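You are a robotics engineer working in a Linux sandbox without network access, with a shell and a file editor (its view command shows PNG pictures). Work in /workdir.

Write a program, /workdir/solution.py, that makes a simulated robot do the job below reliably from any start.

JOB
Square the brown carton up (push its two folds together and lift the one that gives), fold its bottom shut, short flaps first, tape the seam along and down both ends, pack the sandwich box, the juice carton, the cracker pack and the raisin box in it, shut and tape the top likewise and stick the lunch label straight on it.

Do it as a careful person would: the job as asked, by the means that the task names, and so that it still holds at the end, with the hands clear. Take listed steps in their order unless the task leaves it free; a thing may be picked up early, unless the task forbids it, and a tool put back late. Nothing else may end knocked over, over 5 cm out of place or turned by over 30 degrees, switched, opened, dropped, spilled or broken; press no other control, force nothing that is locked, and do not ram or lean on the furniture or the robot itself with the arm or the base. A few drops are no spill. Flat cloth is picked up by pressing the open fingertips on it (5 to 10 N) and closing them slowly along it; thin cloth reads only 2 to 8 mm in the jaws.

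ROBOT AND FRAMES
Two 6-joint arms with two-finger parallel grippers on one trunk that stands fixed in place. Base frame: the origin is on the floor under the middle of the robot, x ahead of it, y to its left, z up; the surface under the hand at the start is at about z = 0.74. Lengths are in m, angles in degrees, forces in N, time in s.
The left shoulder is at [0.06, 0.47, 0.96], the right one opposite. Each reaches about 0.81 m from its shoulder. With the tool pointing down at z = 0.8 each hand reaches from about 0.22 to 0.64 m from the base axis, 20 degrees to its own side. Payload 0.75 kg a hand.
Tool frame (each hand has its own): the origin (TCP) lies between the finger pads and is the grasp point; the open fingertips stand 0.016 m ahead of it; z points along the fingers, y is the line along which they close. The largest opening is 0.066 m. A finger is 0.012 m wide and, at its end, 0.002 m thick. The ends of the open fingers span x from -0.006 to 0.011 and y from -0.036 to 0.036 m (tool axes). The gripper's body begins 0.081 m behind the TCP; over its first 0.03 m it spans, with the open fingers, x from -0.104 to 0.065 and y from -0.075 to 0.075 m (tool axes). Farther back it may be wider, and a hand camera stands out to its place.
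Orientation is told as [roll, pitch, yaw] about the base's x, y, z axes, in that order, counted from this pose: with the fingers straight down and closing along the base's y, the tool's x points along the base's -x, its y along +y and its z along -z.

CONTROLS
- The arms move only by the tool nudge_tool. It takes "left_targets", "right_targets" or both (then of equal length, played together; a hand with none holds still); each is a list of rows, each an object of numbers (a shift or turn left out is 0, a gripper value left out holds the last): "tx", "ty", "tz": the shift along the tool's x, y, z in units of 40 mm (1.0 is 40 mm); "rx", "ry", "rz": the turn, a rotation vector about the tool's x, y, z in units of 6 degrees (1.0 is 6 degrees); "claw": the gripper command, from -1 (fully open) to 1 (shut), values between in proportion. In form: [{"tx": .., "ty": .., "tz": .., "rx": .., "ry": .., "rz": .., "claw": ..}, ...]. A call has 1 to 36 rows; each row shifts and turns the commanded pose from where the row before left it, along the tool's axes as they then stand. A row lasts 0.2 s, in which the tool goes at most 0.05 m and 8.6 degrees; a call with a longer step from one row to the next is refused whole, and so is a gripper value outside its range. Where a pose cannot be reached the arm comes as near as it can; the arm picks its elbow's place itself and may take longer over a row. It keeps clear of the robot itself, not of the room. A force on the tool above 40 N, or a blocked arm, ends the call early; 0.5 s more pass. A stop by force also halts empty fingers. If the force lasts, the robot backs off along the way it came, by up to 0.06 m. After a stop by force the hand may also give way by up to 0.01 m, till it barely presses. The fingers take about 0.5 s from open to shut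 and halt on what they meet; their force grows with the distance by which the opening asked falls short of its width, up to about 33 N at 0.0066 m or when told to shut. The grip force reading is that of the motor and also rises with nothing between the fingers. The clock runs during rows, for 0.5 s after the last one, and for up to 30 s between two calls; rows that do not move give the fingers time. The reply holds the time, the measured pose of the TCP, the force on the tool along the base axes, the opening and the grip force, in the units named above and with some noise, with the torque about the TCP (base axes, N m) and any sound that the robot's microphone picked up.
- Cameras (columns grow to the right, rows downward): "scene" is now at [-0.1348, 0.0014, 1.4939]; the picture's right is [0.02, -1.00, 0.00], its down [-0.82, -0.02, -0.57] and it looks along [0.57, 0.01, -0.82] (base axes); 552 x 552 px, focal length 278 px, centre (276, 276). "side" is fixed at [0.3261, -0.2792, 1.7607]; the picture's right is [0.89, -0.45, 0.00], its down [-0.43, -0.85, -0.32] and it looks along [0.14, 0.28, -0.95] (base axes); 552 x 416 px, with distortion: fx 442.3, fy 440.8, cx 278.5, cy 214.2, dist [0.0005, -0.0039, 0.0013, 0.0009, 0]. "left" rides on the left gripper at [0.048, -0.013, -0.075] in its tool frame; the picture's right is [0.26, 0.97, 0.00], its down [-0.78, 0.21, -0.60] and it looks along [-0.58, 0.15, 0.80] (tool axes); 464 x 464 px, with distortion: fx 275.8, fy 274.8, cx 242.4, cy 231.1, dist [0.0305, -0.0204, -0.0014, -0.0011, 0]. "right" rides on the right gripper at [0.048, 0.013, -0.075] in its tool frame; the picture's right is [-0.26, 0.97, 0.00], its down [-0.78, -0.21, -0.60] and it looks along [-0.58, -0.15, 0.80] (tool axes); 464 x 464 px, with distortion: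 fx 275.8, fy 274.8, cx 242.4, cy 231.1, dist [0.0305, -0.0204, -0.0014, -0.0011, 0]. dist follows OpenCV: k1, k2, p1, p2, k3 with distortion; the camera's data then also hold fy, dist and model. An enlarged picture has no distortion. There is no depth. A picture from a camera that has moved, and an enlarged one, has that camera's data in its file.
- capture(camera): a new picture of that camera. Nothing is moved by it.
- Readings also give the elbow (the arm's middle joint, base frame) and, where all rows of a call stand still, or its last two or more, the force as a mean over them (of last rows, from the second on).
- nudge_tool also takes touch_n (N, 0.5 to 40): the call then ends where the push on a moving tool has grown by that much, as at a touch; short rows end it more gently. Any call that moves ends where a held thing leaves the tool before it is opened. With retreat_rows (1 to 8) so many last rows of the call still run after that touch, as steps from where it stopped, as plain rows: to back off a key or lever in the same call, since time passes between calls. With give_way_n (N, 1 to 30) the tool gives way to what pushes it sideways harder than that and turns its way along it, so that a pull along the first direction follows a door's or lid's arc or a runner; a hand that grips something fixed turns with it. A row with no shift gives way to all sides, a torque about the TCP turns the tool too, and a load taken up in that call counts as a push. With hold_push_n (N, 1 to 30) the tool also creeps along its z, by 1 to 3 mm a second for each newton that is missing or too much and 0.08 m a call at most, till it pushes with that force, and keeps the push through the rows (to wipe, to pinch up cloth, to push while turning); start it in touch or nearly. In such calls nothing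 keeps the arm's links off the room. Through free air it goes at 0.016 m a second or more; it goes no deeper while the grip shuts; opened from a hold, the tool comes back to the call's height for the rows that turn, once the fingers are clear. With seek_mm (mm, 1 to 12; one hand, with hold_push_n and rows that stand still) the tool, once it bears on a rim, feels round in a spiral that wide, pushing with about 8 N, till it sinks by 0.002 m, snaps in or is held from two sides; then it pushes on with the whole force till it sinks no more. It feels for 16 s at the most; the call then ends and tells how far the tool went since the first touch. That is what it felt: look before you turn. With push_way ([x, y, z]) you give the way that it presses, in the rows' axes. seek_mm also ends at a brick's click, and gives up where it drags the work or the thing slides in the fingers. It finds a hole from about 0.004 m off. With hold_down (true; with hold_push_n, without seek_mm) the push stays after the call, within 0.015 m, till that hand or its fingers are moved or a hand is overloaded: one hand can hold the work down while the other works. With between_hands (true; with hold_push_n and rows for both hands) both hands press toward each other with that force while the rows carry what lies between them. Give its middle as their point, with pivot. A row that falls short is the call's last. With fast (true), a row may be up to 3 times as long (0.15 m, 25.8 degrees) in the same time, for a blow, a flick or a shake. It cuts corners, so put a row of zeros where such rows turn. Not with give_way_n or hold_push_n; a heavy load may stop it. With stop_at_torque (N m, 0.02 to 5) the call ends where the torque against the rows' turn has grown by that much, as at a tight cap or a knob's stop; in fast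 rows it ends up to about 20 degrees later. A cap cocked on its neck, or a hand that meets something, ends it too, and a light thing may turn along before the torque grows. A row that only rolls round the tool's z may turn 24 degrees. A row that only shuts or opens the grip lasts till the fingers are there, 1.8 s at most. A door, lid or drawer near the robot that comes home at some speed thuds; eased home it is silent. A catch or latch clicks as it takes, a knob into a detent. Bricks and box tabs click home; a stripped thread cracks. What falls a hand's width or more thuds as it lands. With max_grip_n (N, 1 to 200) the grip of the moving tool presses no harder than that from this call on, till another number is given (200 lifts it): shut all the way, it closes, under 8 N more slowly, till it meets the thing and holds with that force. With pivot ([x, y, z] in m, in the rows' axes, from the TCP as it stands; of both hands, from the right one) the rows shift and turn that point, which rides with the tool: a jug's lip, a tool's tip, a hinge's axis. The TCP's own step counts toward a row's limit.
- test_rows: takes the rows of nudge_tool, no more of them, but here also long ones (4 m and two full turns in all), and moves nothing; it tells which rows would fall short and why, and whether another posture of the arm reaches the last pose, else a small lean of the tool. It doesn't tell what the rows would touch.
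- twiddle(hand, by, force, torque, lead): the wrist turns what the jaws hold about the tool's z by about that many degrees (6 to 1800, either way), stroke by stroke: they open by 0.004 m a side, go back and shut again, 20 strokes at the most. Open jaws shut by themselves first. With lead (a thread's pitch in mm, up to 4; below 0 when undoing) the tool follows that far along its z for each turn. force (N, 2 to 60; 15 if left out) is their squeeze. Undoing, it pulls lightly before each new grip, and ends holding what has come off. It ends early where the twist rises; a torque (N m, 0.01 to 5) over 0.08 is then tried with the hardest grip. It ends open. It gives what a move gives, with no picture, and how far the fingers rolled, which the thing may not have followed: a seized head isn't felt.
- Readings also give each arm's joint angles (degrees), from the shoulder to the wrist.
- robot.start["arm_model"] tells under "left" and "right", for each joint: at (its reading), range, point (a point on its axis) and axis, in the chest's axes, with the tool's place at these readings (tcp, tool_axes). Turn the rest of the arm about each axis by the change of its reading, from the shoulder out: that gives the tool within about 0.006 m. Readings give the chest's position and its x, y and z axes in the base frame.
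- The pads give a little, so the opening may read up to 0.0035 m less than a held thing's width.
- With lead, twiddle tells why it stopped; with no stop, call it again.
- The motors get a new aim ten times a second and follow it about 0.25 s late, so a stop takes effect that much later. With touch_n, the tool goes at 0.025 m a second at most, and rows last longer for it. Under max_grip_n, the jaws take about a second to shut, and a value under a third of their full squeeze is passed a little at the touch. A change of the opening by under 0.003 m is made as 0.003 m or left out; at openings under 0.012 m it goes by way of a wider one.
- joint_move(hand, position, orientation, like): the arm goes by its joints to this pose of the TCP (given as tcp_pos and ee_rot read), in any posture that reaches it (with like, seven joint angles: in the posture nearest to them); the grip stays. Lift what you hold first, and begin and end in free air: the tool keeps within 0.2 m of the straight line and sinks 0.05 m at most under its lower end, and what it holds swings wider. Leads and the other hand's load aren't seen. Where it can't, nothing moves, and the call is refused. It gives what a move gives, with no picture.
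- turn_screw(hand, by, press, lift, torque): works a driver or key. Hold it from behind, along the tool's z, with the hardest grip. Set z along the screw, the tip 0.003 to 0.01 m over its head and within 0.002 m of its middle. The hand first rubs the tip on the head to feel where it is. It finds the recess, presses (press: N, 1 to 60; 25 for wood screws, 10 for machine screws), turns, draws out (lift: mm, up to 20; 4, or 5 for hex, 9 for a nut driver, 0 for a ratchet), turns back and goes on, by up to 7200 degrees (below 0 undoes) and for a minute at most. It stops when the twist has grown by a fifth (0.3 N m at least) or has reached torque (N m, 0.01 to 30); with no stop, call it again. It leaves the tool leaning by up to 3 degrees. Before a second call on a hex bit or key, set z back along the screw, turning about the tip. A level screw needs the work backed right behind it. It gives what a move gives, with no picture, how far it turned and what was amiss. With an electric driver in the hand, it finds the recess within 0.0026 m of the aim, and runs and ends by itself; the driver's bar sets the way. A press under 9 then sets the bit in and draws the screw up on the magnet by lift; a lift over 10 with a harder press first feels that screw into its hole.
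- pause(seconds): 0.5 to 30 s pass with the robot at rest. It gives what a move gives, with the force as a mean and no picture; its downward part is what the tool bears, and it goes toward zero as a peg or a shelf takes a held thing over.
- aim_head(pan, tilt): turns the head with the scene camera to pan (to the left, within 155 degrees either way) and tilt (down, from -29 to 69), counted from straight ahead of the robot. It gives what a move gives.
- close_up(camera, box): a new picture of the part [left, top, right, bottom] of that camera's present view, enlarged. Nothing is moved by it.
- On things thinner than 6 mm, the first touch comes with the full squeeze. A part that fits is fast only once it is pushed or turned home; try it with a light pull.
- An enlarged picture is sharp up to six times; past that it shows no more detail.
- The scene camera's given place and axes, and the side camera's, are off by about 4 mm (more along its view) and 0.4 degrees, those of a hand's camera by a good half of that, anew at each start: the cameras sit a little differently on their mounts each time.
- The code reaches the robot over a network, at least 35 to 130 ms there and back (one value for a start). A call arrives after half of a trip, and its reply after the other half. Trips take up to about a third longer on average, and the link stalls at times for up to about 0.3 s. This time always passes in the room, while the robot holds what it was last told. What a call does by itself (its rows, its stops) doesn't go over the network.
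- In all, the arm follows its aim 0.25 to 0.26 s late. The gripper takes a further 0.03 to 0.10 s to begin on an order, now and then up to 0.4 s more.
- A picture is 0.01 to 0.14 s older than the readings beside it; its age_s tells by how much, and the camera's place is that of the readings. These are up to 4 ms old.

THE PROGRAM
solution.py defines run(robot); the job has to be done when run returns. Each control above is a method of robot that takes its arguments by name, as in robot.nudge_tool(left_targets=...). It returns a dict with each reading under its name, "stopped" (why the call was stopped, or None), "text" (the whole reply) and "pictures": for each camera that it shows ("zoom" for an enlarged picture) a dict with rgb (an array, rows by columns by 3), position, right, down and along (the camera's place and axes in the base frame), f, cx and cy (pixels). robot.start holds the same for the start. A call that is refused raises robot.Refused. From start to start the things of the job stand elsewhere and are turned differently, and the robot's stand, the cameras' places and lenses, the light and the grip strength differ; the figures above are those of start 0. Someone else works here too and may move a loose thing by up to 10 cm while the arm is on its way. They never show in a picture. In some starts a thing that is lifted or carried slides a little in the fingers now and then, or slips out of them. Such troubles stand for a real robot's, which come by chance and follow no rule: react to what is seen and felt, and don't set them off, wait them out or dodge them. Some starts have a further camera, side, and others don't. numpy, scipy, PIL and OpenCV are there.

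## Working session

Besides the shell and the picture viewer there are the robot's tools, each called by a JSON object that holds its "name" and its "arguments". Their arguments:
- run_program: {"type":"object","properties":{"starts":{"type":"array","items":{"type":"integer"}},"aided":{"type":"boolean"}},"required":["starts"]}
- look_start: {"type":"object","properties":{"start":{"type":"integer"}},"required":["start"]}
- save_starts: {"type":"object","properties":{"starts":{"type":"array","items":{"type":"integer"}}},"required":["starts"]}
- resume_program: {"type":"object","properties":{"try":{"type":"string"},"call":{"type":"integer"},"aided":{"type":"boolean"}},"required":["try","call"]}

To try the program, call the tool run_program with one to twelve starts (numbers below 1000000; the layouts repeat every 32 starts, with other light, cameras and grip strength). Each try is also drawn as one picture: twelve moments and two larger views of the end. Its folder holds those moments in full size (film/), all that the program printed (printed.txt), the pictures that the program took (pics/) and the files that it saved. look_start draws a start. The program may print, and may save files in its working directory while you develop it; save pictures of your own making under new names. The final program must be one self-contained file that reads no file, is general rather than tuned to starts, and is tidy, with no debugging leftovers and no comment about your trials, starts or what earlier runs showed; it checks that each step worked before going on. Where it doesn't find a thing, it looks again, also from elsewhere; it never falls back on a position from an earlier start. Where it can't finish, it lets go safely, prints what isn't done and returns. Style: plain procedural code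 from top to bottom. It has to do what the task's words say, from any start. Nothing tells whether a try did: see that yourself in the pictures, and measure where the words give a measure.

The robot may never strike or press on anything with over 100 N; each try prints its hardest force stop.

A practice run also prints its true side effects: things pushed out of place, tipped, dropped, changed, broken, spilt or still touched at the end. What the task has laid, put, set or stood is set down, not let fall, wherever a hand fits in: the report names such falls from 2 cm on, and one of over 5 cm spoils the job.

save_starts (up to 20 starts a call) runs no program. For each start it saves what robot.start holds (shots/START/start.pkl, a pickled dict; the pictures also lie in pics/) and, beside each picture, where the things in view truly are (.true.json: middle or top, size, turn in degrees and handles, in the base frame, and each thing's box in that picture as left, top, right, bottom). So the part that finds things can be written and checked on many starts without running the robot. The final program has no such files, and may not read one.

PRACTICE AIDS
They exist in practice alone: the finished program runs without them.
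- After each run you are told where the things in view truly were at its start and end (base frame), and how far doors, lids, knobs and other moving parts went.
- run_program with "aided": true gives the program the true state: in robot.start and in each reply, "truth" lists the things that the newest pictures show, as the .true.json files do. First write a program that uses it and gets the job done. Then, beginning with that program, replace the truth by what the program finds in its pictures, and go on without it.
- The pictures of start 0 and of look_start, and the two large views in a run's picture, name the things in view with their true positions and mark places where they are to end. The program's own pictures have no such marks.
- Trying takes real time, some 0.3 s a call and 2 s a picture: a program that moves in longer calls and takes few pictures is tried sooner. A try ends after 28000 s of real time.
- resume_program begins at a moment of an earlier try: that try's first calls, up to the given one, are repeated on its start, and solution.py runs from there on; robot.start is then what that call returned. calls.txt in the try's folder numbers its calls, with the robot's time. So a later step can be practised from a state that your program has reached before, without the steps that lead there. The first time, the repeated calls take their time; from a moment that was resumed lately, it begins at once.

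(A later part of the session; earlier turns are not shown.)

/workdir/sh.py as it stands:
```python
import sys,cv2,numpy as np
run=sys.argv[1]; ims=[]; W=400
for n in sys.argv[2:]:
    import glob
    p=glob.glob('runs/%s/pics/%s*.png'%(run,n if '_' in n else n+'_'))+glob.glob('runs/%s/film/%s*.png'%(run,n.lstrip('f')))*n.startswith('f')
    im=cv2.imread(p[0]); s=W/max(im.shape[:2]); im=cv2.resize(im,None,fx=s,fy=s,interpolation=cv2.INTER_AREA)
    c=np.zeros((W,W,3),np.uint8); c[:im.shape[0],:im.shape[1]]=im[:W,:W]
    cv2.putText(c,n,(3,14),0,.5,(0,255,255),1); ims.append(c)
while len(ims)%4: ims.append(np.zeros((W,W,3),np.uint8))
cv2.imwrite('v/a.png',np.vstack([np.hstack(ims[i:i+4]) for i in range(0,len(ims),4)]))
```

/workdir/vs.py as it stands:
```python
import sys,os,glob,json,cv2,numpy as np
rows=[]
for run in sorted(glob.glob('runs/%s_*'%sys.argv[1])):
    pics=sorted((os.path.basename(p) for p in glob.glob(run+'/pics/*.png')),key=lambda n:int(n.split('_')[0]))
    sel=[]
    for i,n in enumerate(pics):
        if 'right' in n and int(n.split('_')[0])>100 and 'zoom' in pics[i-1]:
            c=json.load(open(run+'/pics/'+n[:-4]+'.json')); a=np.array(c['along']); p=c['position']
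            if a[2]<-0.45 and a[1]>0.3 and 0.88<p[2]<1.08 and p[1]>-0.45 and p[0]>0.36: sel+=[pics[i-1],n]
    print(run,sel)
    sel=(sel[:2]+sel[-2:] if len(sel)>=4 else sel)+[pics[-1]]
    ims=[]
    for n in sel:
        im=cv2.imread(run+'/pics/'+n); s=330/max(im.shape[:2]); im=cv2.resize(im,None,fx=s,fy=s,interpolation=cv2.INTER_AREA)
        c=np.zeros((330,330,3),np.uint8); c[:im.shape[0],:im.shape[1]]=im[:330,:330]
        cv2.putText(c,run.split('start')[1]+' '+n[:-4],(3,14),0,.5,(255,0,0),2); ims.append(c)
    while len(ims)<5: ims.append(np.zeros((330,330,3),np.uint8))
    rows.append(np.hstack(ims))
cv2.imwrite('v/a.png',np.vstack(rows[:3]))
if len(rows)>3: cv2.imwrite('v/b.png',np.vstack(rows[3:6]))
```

{"name": "run_program", "arguments": {"starts": [42025,42061,42094,42127,42167,42204]}}

```text
start 42025: the program ran to its end; ended at 1067 s after 566 calls; force stops 0; side effects: none; picture: runs/143_start42025/film.png
truly, at the start (base frame, m): brown carton middle [0.429, -0.022, 0.742], turned -103.0 degrees; sandwich box middle [0.486, 0.204, 0.764], turned 170.0 degrees; brown carton inside top [0.386, -0.012, 0.819], turned -103.0 degrees; juice carton middle [0.499, 0.281, 0.763], turned 170.0 degrees; cracker pack middle [0.511, 0.353, 0.758], turned 170.0 degrees; raisin box middle [0.523, 0.422, 0.755], turned 170.0 degrees; lunch label middle [0.54, -0.328, 0.815], turned -90.0 degrees; brown carton left bottom flap middle [0.354, 0.027, 0.749], turned to 0.0 degrees (shut 90.0, open 0.0); brown carton front bottom flap middle [0.343, -0.002, 0.742], turned to 0.0 degrees (shut 90.0, open 0.0); brown carton back bottom flap middle [0.308, -0.148, 0.751], turned to 0.0 degrees (shut 90.0, open 0.0); brown carton left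 wall middle [0.436, 0.007, 0.749], turned to 2.0 degrees (shut 90.0, open 0.0); brown carton back wall middle [0.395, -0.168, 0.751], turned to 178.0 degrees (shut 90.0, open 0.0); brown carton left top flap middle [0.519, -0.012, 0.749], turned to 0.0 degrees (shut 90.0, open 0.0); brown carton front top flap middle [0.516, -0.043, 0.742], turned to 0.0 degrees (shut 90.0, open 0.0); brown carton back top flap middle [0.481, -0.189, 0.751], turned to 0.0 degrees (shut 90.0, open 0.0); lunch tray middle [0.504, 0.311, 0.745], turned 170.0 degrees
truly, at the end (base frame, m): brown carton middle [0.385, -0.004, 0.792], turned -29.0 degrees; sandwich box middle [0.296, -0.037, 0.767], turned 59.0 degrees; brown carton inside top [0.348, -0.072, 0.748], turned -29.0 degrees; juice carton middle [0.405, -0.095, 0.766], turned -121.0 degrees; cracker pack middle [0.357, -0.061, 0.757], turned -121.0 degrees; raisin box middle [0.367, -0.043, 0.782], turned -120.0 degrees; lunch label middle [0.348, -0.093, 0.845], turned -118.0 degrees; red tape gun middle [0.391, -0.416, 0.769], turned -91.0 degrees; brown carton back wall middle [0.317, -0.142, 0.792], turned to 92.6 degrees (shut 90.0, open 0.0); brown carton back top flap middle [0.335, -0.109, 0.843], turned to 90.3 degrees (shut 90.0, open 0.0); brown carton right top flap middle [0.41, -0.108, 0.839], turned to 90.0 degrees (shut 90.0, open 0.0); lunch tray middle [0.504, 0.311, 0.745], turned 170.0 degrees
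truly, parts that move: brown carton left bottom flap turns from 90 (shut) to 0 (open) degrees: 0 at the start, 0 to 132 on the way, 89.7 at the end; brown carton front bottom flap turns from 90 (shut) to 0 (open) degrees: 0 at the start, -1.5 to 90.3 on the way, 90 at the end; brown carton back bottom flap turns from 90 (shut) to 0 (open) degrees: 0 at the start, -1.4 to 90.3 on the way, 90 at the end; brown carton left wall turns from 90 (shut) to 0 (open) degrees: 2 at the start, 2 to 135 on the way, 87.4 at the end; brown carton back wall turns from 90 (shut) to 0 (open) degrees: 178 at the start, 45 to 178 on the way, 92.6 at the end; brown carton left top flap turns from 90 (shut) to 0 (open) degrees: 0 at the start, 0 to 121.3 on the way, 90 at the end; brown carton front top flap turns from 90 (shut) to 0 (open) degrees: 0 at the start, 0 to 90.3 on the way, 90.2 at the end; brown carton back top flap turns from 90 (shut) to 0 (open) degrees: 0 at the start, -1.4 to 90.3 on the way, 90.3 at the end
Starting the step anew, since the cracker pack has been moved.
Starting the step anew, since the tape gun has slid in the fingers.
The carton is packed, taped and labelled.

start 42061: the program ran to its end; ended at 1020 s after 541 calls; force stops 0; side effects: none; picture: runs/143_start42061/film.png
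truly, at the start (base frame, m): brown carton middle [0.434, 0.088, 0.742], turned -79.0 degrees; sandwich box middle [0.519, 0.501, 0.764], turned 3.0 degrees; brown carton inside top [0.391, 0.079, 0.818], turned -79.0 degrees; juice carton middle [0.524, 0.423, 0.763], turned 3.0 degrees; cracker pack middle [0.527, 0.35, 0.758], turned 3.0 degrees; raisin box middle [0.531, 0.28, 0.755], turned 3.0 degrees; lunch label middle [0.506, -0.289, 0.815], turned -84.0 degrees; brown carton back bottom flap middle [0.375, -0.076, 0.751], turned to 0.0 degrees (shut 90.0, open 0.0); brown carton back wall middle [0.462, -0.06, 0.751], turned to 178.0 degrees (shut 90.0, open 0.0); brown carton front bottom flap middle [0.347, 0.071, 0.742], turned to 0.0 degrees (shut 90.0, open 0.0); brown carton left bottom flap middle [0.345, 0.102, 0.748], turned to 0.0 degrees (shut 90.0, open 0.0); brown carton left wall middle [0.429, 0.117, 0.748], turned to 2.0 degrees (shut 90.0, open 0.0); brown carton back top flap middle [0.549, -0.043, 0.751], turned to 0.0 degrees (shut 90.0, open 0.0); lunch tray middle [0.525, 0.393, 0.745], turned 3.0 degrees; brown carton front top flap middle [0.522, 0.104, 0.742], turned to 0.0 degrees (shut 90.0, open 0.0); brown carton left top flap middle [0.512, 0.133, 0.748], turned to 0.0 degrees (shut 90.0, open 0.0)
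truly, at the end (base frame, m): brown carton middle [0.386, 0.021, 0.792], turned -27.0 degrees; sandwich box middle [0.297, -0.02, 0.767], turned 61.0 degrees; brown carton inside top [0.351, -0.048, 0.748], turned -27.0 degrees; juice carton middle [0.408, -0.078, 0.766], turned 64.0 degrees; cracker pack middle [0.358, -0.047, 0.757], turned 63.0 degrees; raisin box middle [0.367, -0.025, 0.782], turned 62.0 degrees; lunch label middle [0.348, -0.073, 0.845], turned -117.0 degrees; red tape gun middle [0.356, -0.378, 0.769], turned -86.0 degrees; brown carton back wall middle [0.322, -0.119, 0.792], turned to 92.5 degrees (shut 90.0, open 0.0); brown carton back top flap middle [0.339, -0.085, 0.843], turned to 90.0 degrees (shut 90.0, open 0.0)
truly, parts that move: brown carton back bottom flap turns from 90 (shut) to 0 (open) degrees: 0 at the start, 0 to 90.4 on the way, 90 at the end; brown carton back wall turns from 90 (shut) to 0 (open) degrees: 178 at the start, 45 to 178 on the way, 92.5 at the end; brown carton front bottom flap turns from 90 (shut) to 0 (open) degrees: 0 at the start, -1.7 to 90.3 on the way, 90 at the end; brown carton left bottom flap turns from 90 (shut) to 0 (open) degrees: 0 at the start, 0 to 132.9 on the way, 89.7 at the end; brown carton left wall turns from 90 (shut) to 0 (open) degrees: 2 at the start, 2 to 135 on the way, 87.5 at the end; brown carton back top flap turns from 90 (shut) to 0 (open) degrees: 0 at the start, -1.4 to 90.3 on the way, 90 at the end; brown carton front top flap turns from 90 (shut) to 0 (open) degrees: 0 at the start, 0 to 90.4 on the way, 90.2 at the end; brown carton left top flap turns from 90 (shut) to 0 (open) degrees: 0 at the start, 0 to 121.7 on the way, 89.9 at the end
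Starting the step anew, since a move was cut short (stopped in row 4 (right hand): the held thing left the tool).
The carton is packed, taped and labelled.

start 42094: the program ran to its end; ended at 1067 s after 545 calls; force stops 0; side effects: none; picture: runs/143_start42094/film.png
truly, at the start (base frame, m): brown carton middle [0.386, -0.039, 0.742], turned -112.0 degrees; sandwich box middle [0.42, 0.177, 0.764], turned -167.0 degrees; brown carton inside top [0.345, -0.022, 0.818], turned -112.0 degrees; juice carton middle [0.402, 0.253, 0.763], turned -167.0 degrees; cracker pack middle [0.385, 0.324, 0.758], turned -167.0 degrees; raisin box middle [0.369, 0.392, 0.755], turned -167.0 degrees; lunch label middle [0.409, -0.391, 0.815], turned -68.0 degrees; brown carton left wall middle [0.397, -0.011, 0.748], turned to 2.0 degrees (shut 90.0, open 0.0); brown carton front bottom flap middle [0.304, -0.006, 0.742], turned to 0.0 degrees (shut 90.0, open 0.0); brown carton left bottom flap middle [0.318, 0.021, 0.748], turned to 0.0 degrees (shut 90.0, open 0.0); brown carton back wall middle [0.33, -0.178, 0.751], turned to 178.0 degrees (shut 90.0, open 0.0); brown carton back bottom flap middle [0.248, -0.145, 0.751], turned to 0.0 degrees (shut 90.0, open 0.0); brown carton left top flap middle [0.476, -0.043, 0.748], turned to 0.0 degrees (shut 90.0, open 0.0); brown carton front top flap middle [0.468, -0.072, 0.742], turned to 0.0 degrees (shut 90.0, open 0.0); lunch tray middle [0.395, 0.282, 0.745], turned -167.0 degrees; brown carton back top flap middle [0.412, -0.211, 0.751], turned to 0.0 degrees (shut 90.0, open 0.0)
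truly, at the end (base frame, m): brown carton middle [0.368, -0.011, 0.792], turned -29.0 degrees; sandwich box middle [0.276, -0.05, 0.767], turned -120.0 degrees; brown carton inside top [0.331, -0.078, 0.748], turned -29.0 degrees; juice carton middle [0.384, -0.11, 0.766], turned -120.0 degrees; cracker pack middle [0.341, -0.065, 0.757], turned -120.0 degrees; raisin box middle [0.351, -0.049, 0.782], turned -120.0 degrees; lunch label middle [0.327, -0.095, 0.845], turned -118.0 degrees; red tape gun middle [0.283, -0.476, 0.769], turned -94.0 degrees; label feeder middle [0.433, -0.381, 0.777], turned -68.0 degrees; brown carton back wall middle [0.3, -0.148, 0.792], turned to 92.6 degrees (shut 90.0, open 0.0); lunch tray middle [0.395, 0.282, 0.745], turned -167.0 degrees; brown carton back top flap middle [0.318, -0.115, 0.843], turned to 90.2 degrees (shut 90.0, open 0.0); brown carton right top flap middle [0.393, -0.114, 0.839], turned to 89.9 degrees (shut 90.0, open 0.0); brown carton left top flap middle [0.274, -0.045, 0.839], turned to 89.9 degrees (shut 90.0, open 0.0)
truly, parts that move: brown carton left wall turns from 90 (shut) to 0 (open) degrees: 2 at the start, 2 to 135 on the way, 87.4 at the end; brown carton front bottom flap turns from 90 (shut) to 0 (open) degrees: 0 at the start, -1.3 to 90.4 on the way, 90 at the end; brown carton left bottom flap turns from 90 (shut) to 0 (open) degrees: 0 at the start, 0 to 133.8 on the way, 89.7 at the end; brown carton back wall turns from 90 (shut) to 0 (open) degrees: 178 at the start, 45 to 178 on the way, 92.6 at the end; brown carton back bottom flap turns from 90 (shut) to 0 (open) degrees: 0 at the start, 0 to 90.4 on the way, 90 at the end; brown carton left top flap turns from 90 (shut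) to 0 (open) degrees: 0 at the start, 0 to 122 on the way, 89.9 at the end; brown carton front top flap turns from 90 (shut) to 0 (open) degrees: 0 at the start, 0 to 90.3 on the way, 90.2 at the end; brown carton back top flap turns from 90 (shut) to 0 (open) degrees: 0 at the start, -1.4 to 90.3 on the way, 90.2 at the end
The carton is packed, taped and labelled.

start 42127: the program ran to its end; ended at 1095 s after 584 calls; force stops 0; side effects: none; picture: runs/143_start42127/film.png
truly, at the start (base frame, m): brown carton middle [0.499, 0.062, 0.742], turned -95.0 degrees; sandwich box middle [0.615, 0.325, 0.764], turned -90.0 degrees; brown carton inside top [0.455, 0.066, 0.819], turned -95.0 degrees; juice carton middle [0.537, 0.325, 0.763], turned -90.0 degrees; cracker pack middle [0.464, 0.325, 0.758], turned -90.0 degrees; raisin box middle [0.394, 0.324, 0.755], turned -90.0 degrees; lunch label middle [0.565, -0.333, 0.815], turned -77.0 degrees; brown carton back bottom flap middle [0.397, -0.079, 0.751], turned to 0.0 degrees (shut 90.0, open 0.0); brown carton back wall middle [0.485, -0.088, 0.751], turned to 178.0 degrees (shut 90.0, open 0.0); brown carton front bottom flap middle [0.411, 0.07, 0.742], turned to 0.0 degrees (shut 90.0, open 0.0); brown carton left bottom flap middle [0.417, 0.1, 0.749], turned to 0.0 degrees (shut 90.0, open 0.0); lunch tray middle [0.507, 0.325, 0.745], turned -90.0 degrees; brown carton left wall middle [0.502, 0.092, 0.749], turned to 2.0 degrees (shut 90.0, open 0.0); brown carton back top flap middle [0.574, -0.096, 0.751], turned to 0.0 degrees (shut 90.0, open 0.0); brown carton front top flap middle [0.588, 0.054, 0.742], turned to 0.0 degrees (shut 90.0, open 0.0); brown carton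 left top flap middle [0.586, 0.084, 0.749], turned to 0.0 degrees (shut 90.0, open 0.0)
truly, at the end (base frame, m): brown carton middle [0.401, 0.019, 0.792], turned -31.0 degrees; sandwich box middle [0.312, -0.005, 0.767], turned 57.0 degrees; brown carton inside top [0.361, -0.046, 0.748], turned -31.0 degrees; juice carton middle [0.418, -0.071, 0.766], turned 58.0 degrees; cracker pack middle [0.369, -0.037, 0.757], turned 57.0 degrees; raisin box middle [0.381, -0.02, 0.782], turned 58.0 degrees; lunch label middle [0.353, -0.069, 0.845], turned -121.0 degrees; red tape gun middle [0.395, -0.34, 0.769], turned -72.0 degrees; brown carton back wall middle [0.327, -0.116, 0.792], turned to 92.6 degrees (shut 90.0, open 0.0); brown carton back top flap middle [0.347, -0.083, 0.843], turned to 90.2 degrees (shut 90.0, open 0.0)
truly, parts that move: brown carton back bottom flap turns from 90 (shut) to 0 (open) degrees: 0 at the start, 0 to 90.3 on the way, 90 at the end; brown carton back wall turns from 90 (shut) to 0 (open) degrees: 178 at the start, 45 to 178 on the way, 92.6 at the end; brown carton front bottom flap turns from 90 (shut) to 0 (open) degrees: 0 at the start, -1.7 to 90.3 on the way, 90 at the end; brown carton left bottom flap turns from 90 (shut) to 0 (open) degrees: 0 at the start, 0 to 134.1 on the way, 89.7 at the end; brown carton left wall turns from 90 (shut) to 0 (open) degrees: 2 at the start, 2 to 135 on the way, 87.4 at the end; brown carton back top flap turns from 90 (shut) to 0 (open) degrees: 0 at the start, -1.4 to 90.3 on the way, 90.2 at the end; brown carton front top flap turns from 90 (shut) to 0 (open) degrees: 0 at the start, -0.7 to 90.3 on the way, 90.2 at the end; brown carton left top flap turns from 90 (shut) to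 0 (open) degrees: 0 at the start, 0 to 123.1 on the way, 89.9 at the end
Starting the step anew, since a move was cut short (stopped in row 3 (left hand): the held thing left the tool).
Starting the step anew, since the cracker pack has been moved.
The carton is packed, taped and labelled.

start 42167: the program ran to its end; ended at 1028 s after 545 calls; force stops 0; side effects: none; picture: runs/143_start42167/film.png
truly, at the start (base frame, m): brown carton middle [0.488, 0.184, 0.742], turned -80.0 degrees; sandwich box middle [0.342, 0.429, 0.764], turned 83.0 degrees; brown carton inside top [0.444, 0.177, 0.818], turned -80.0 degrees; juice carton middle [0.419, 0.419, 0.763], turned 83.0 degrees; cracker pack middle [0.491, 0.41, 0.758], turned 83.0 degrees; raisin box middle [0.561, 0.401, 0.755], turned 83.0 degrees; lunch label middle [0.544, -0.273, 0.815], turned -96.0 degrees; brown carton back bottom flap middle [0.425, 0.022, 0.751], turned to 0.0 degrees (shut 90.0, open 0.0); lunch tray middle [0.449, 0.415, 0.745], turned 83.0 degrees; brown carton front bottom flap middle [0.4, 0.17, 0.742], turned to 0.0 degrees (shut 90.0, open 0.0); brown carton left bottom flap middle [0.399, 0.2, 0.748], turned to 0.0 degrees (shut 90.0, open 0.0); brown carton left wall middle [0.483, 0.214, 0.748], turned to 2.0 degrees (shut 90.0, open 0.0); brown carton back wall middle [0.512, 0.037, 0.751], turned to 178.0 degrees (shut 90.0, open 0.0); brown carton left top flap middle [0.566, 0.228, 0.748], turned to 0.0 degrees (shut 90.0, open 0.0); brown carton front top flap middle [0.575, 0.199, 0.742], turned to 0.0 degrees (shut 90.0, open 0.0); red tape gun middle [0.363, -0.249, 0.769], turned -101.0 degrees
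truly, at the end (base frame, m): brown carton middle [0.406, 0.012, 0.792], turned -31.0 degrees; sandwich box middle [0.311, -0.019, 0.767], turned 60.0 degrees; brown carton inside top [0.366, -0.054, 0.748], turned -31.0 degrees; juice carton middle [0.421, -0.078, 0.766], turned 60.0 degrees; cracker pack middle [0.369, -0.048, 0.757], turned 59.0 degrees; raisin box middle [0.381, -0.027, 0.782], turned 59.0 degrees; lunch label middle [0.357, -0.07, 0.845], turned -121.0 degrees; red tape gun middle [0.341, -0.274, 0.769], turned -81.0 degrees; lunch tray middle [0.449, 0.415, 0.745], turned 83.0 degrees; brown carton back wall middle [0.333, -0.123, 0.792], turned to 92.6 degrees (shut 90.0, open 0.0); brown carton back top flap middle [0.352, -0.09, 0.843], turned to 90.2 degrees (shut 90.0, open 0.0)
truly, parts that move: brown carton back bottom flap turns from 90 (shut) to 0 (open) degrees: 0 at the start, 0 to 90.3 on the way, 90 at the end; brown carton front bottom flap turns from 90 (shut) to 0 (open) degrees: 0 at the start, -1.3 to 90.3 on the way, 90 at the end; brown carton left bottom flap turns from 90 (shut) to 0 (open) degrees: 0 at the start, 0 to 132.8 on the way, 89.7 at the end; brown carton left wall turns from 90 (shut) to 0 (open) degrees: 2 at the start, 2 to 135 on the way, 87.4 at the end; brown carton back wall turns from 90 (shut) to 0 (open) degrees: 178 at the start, 45 to 178 on the way, 92.6 at the end; brown carton left top flap turns from 90 (shut) to 0 (open) degrees: 0 at the start, 0 to 122.4 on the way, 89.9 at the end; brown carton front top flap turns from 90 (shut) to 0 (open) degrees: 0 at the start, 0 to 90.3 on the way, 90.2 at the end; brown carton back top flap turns from 90 (shut) to 0 (open) degrees: 0 at the start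, -1.4 to 90.3 on the way, 90.2 at the end
Starting the step anew, since the raisin box has been moved.
The carton is packed, taped and labelled.

start 42204: the program ran to its end; ended at 991 s after 517 calls; force stops 0; side effects: none; picture: runs/143_start42204/film.png
truly, at the start (base frame, m): brown carton middle [0.416, -0.002, 0.742], turned -76.0 degrees; sandwich box middle [0.518, 0.458, 0.764], turned 2.0 degrees; brown carton inside top [0.373, -0.012, 0.819], turned -76.0 degrees; juice carton middle [0.521, 0.38, 0.763], turned 2.0 degrees; cracker pack middle [0.524, 0.307, 0.758], turned 2.0 degrees; raisin box middle [0.526, 0.237, 0.755], turned 2.0 degrees; lunch label middle [0.51, -0.308, 0.815], turned -113.0 degrees; lunch tray middle [0.522, 0.35, 0.745], turned 2.0 degrees; brown carton left bottom flap middle [0.326, 0.008, 0.749], turned to 0.0 degrees (shut 90.0, open 0.0); brown carton front bottom flap middle [0.33, -0.023, 0.742], turned to 0.0 degrees (shut 90.0, open 0.0); brown carton back bottom flap middle [0.365, -0.168, 0.751], turned to 0.4 degrees (shut 90.0, open 0.0); brown carton left wall middle [0.409, 0.028, 0.749], turned to 2.0 degrees (shut 90.0, open 0.0); brown carton back wall middle [0.451, -0.147, 0.751], turned to 178.0 degrees (shut 90.0, open 0.0); brown carton left top flap middle [0.492, 0.047, 0.749], turned to 0.0 degrees (shut 90.0, open 0.0); brown carton front top flap middle [0.502, 0.019, 0.742], turned to 0.0 degrees (shut 90.0, open 0.0); brown carton back top flap middle [0.538, -0.127, 0.751], turned to 0.0 degrees (shut 90.0, open 0.0)
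truly, at the end (base frame, m): brown carton middle [0.39, 0.019, 0.792], turned -30.0 degrees; sandwich box middle [0.299, -0.009, 0.767], turned 58.0 degrees; brown carton inside top [0.351, -0.047, 0.748], turned -30.0 degrees; juice carton middle [0.411, -0.069, 0.766], turned 59.0 degrees; cracker pack middle [0.361, -0.034, 0.757], turned 59.0 degrees; raisin box middle [0.372, -0.018, 0.782], turned 60.0 degrees; lunch label middle [0.343, -0.065, 0.845], turned -121.0 degrees; red tape gun middle [0.346, -0.373, 0.769], turned -93.0 degrees; brown carton back wall middle [0.315, -0.115, 0.792], turned to 91.5 degrees (shut 90.0, open 0.0); brown carton back top flap middle [0.335, -0.082, 0.843], turned to 90.2 degrees (shut 90.0, open 0.0); label feeder middle [0.534, -0.318, 0.777], turned -113.0 degrees
truly, parts that move: brown carton left bottom flap turns from 90 (shut) to 0 (open) degrees: 0 at the start, 0 to 134.2 on the way, 89.7 at the end; brown carton front bottom flap turns from 90 (shut) to 0 (open) degrees: 0 at the start, -1.6 to 90.3 on the way, 90 at the end; brown carton back bottom flap turns from 90 (shut) to 0 (open) degrees: 0.4 at the start, 0.3 to 90.4 on the way, 90 at the end; brown carton left wall turns from 90 (shut) to 0 (open) degrees: 2 at the start, 2 to 135 on the way, 88.5 at the end; brown carton back wall turns from 90 (shut) to 0 (open) degrees: 178 at the start, 45 to 178 on the way, 91.5 at the end; brown carton left top flap turns from 90 (shut) to 0 (open) degrees: 0 at the start, 0 to 123.1 on the way, 89.9 at the end; brown carton front top flap turns from 90 (shut) to 0 (open) degrees: 0 at the start, 0 to 90.3 on the way, 90.2 at the end; brown carton back top flap turns from 90 (shut) to 0 (open) degrees: 0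 at the start, -1.5 to 90.3 on the way, 90.2 at the end
The carton is packed, taped and labelled.
```

```bash
cd /workdir && python3 vs.py 143; head -5 runs/143_start42061/calls.txt; for r in runs/141_* runs/142_* runs/143_*; do echo "== $r: $(tr '\n' '|' < $r/printed.txt)"; done
```

```text
runs/143_start42025 ['216_zoom.png', '219_right.png', '277_zoom.png', '279_right.png', '470_zoom.png', '473_right.png', '504_zoom.png', '507_right.png', '563_zoom.png', '565_right.png']
runs/143_start42061 ['277_zoom.png', '279_right.png', '519_zoom.png', '521_right.png']
runs/143_start42094 ['288_zoom.png', '290_right.png', '537_zoom.png', '539_right.png']
runs/143_start42127 ['229_zoom.png', '232_right.png', '290_zoom.png', '292_right.png', '522_zoom.png', '525_right.png', '581_zoom.png', '583_right.png']
runs/143_start42167 ['290_zoom.png', '292_right.png', '544_zoom.png', '546_right.png']
runs/143_start42204 ['275_zoom.png', '277_right.png', '513_zoom.png', '515_right.png']
1 0.8 s joint_move
2 2.6 s nudge_tool
3 3.4 s joint_move
4 7.0 s nudge_tool
5 8.2 s aim_head
== runs/141_start40025: The carton is packed, taped and labelled.|
== runs/141_start40034: Starting the step anew, since a move was cut short (stopped in row 8 (right hand): the held thing left the tool).|The carton is packed, taped and labelled.|
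== runs/141_start40075: The carton is packed, taped and labelled.|
== runs/141_start40108: The carton is packed, taped and labelled.|
== runs/141_start40145: The carton is packed, taped and labelled.|
== runs/141_start40179: The carton is packed, taped and labelled.|
== runs/142_start41024: Starting the step anew, since a finger has slipped off its fold.|The carton is packed, taped and labelled.|
== runs/142_start41057: The carton is packed, taped and labelled.|
== runs/142_start41092: The carton is packed, taped and labelled.|
== runs/142_start41125: The carton is packed, taped and labelled.|
== runs/142_start41158: The carton is packed, taped and labelled.|
== runs/142_start41192: The carton is packed, taped and labelled.|
== runs/143_start42025: Starting the step anew, since the cracker pack has been moved.|Starting the step anew, since the tape gun has slid in the fingers.|The carton is packed, taped and labelled.|
== runs/143_start42061: Starting the step anew, since a move was cut short (stopped in row 4 (right hand): the held thing left the tool).|The carton is packed, taped and labelled.|
== runs/143_start42094: The carton is packed, taped and labelled.|
== runs/143_start42127: Starting the step anew, since a move was cut short (stopped in row 3 (left hand): the held thing left the tool).|Starting the step anew, since the cracker pack has been moved.|The carton is packed, taped and labelled.|
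== runs/143_start42167: Starting the step anew, since the raisin box has been moved.|The carton is packed, taped and labelled.|
== runs/143_start42204: The carton is packed, taped and labelled.|
```

View /workdir/v/a.png

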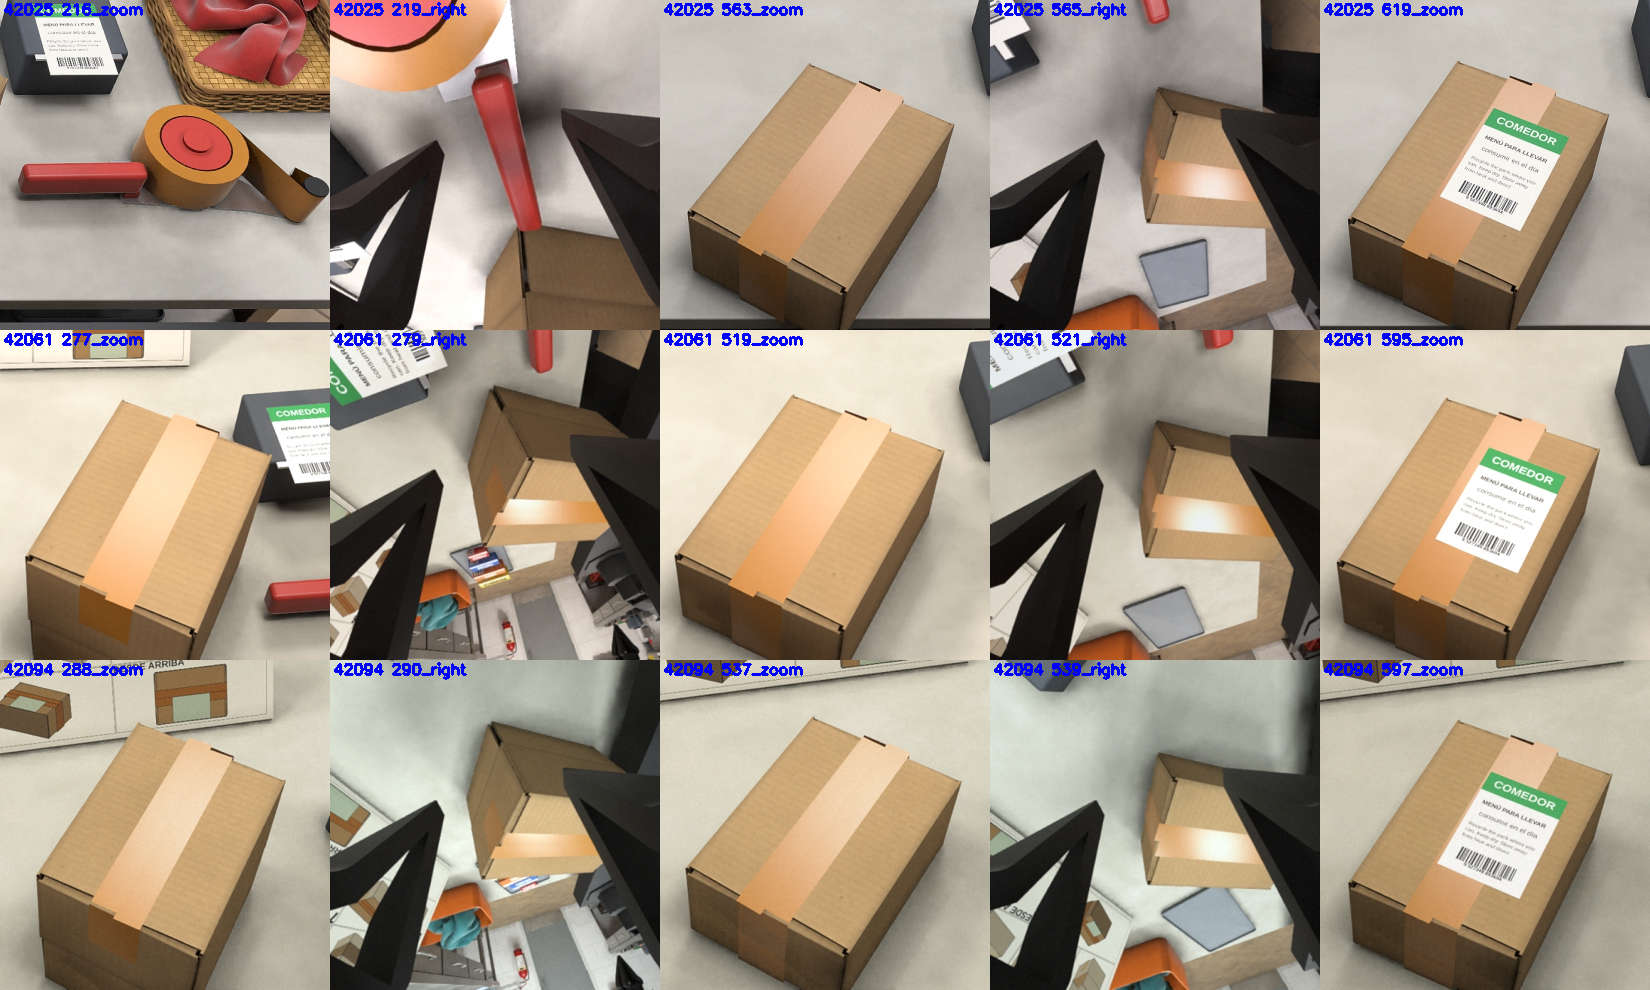

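View /workdir/v/b.png

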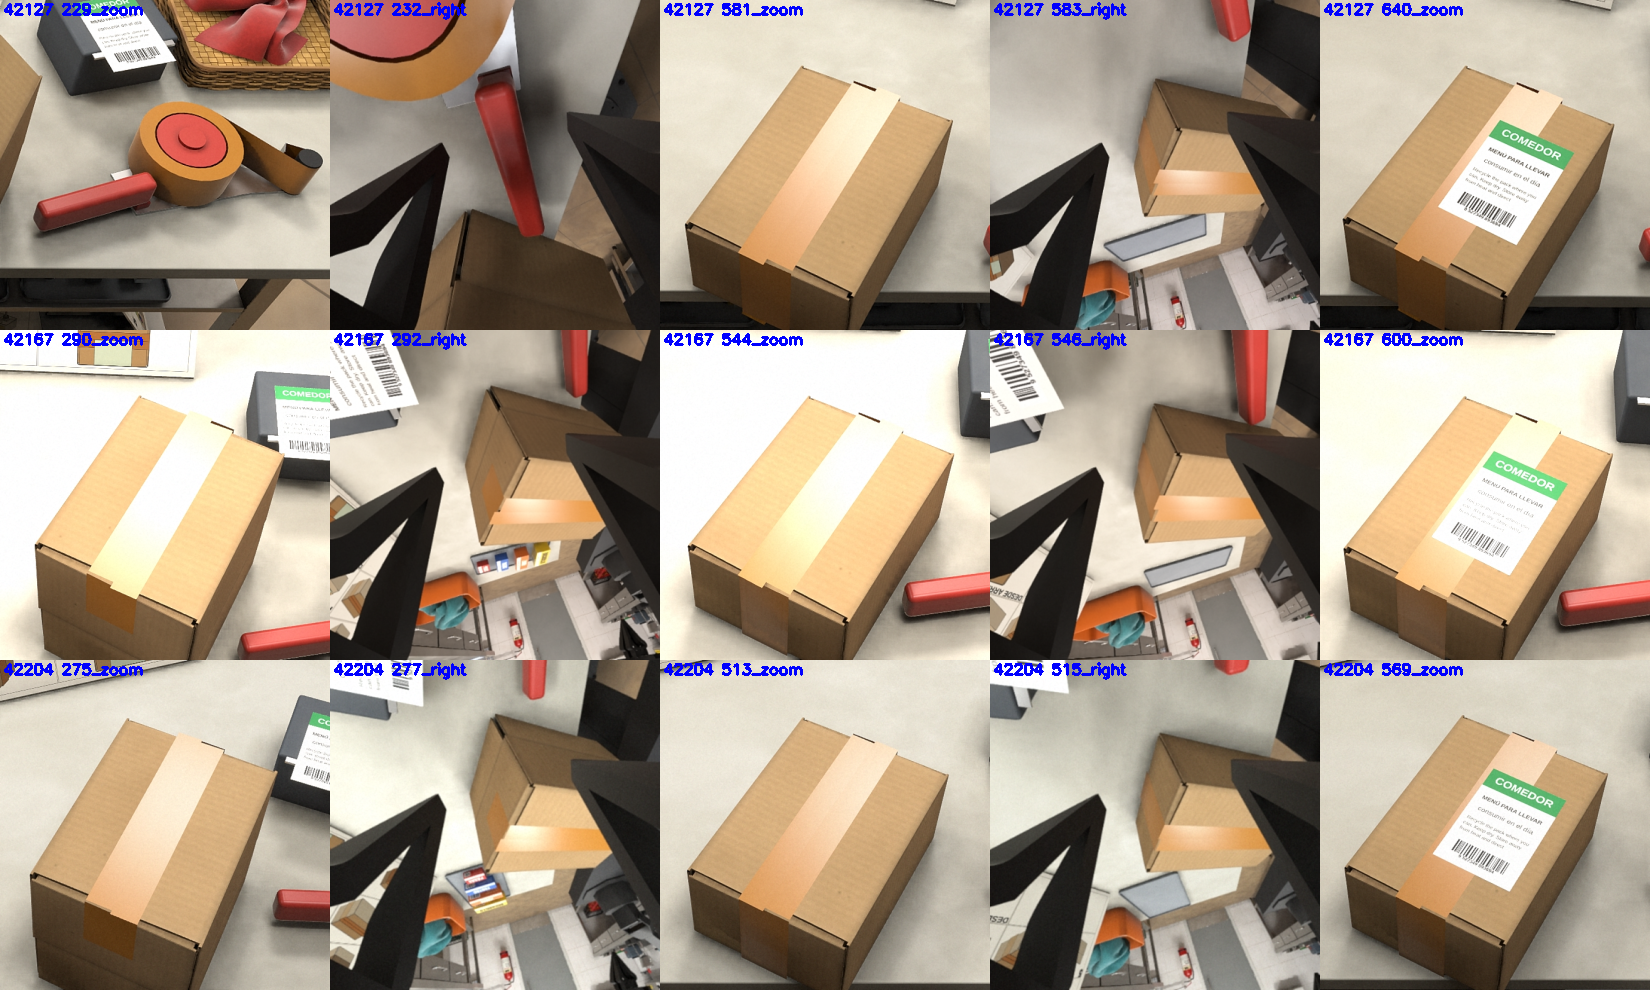

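```bash
cd /workdir && ls runs/143_start42061/pics/*.png | xargs -n1 basename | awk -F_ '$1>521' | tr '\n' ' '; echo; python3 sh.py 143_start42025 277 279 && cp v/a.png v/c.png && python3 sh.py 143_start42127 290 292 && python3 -c "
import cv2,numpy as np
cv2.imwrite('v/c.png',np.hstack([cv2.imread('v/c.png')[:,:800],cv2.imread('v/a.png')[:,:800]]))"; python3 sh.py 143_start42061 $(ls runs/143_start42061/pics/*.png | xargs -n1 basename | awk -F_ '$1>526{print $1}' | head -12) && cp v/a.png v/d.png
```

```text
523_zoom.png 524_zoom.png 525_zoom.png 526_zoom.png 527_zoom.png 531_right.png 544_zoom.png 545_zoom.png 546_zoom.png 547_zoom.png 548_zoom.png 552_right.png 558_zoom.png 571_zoom.png 572_zoom.png 594_zoom.png 595_zoom.png 
```

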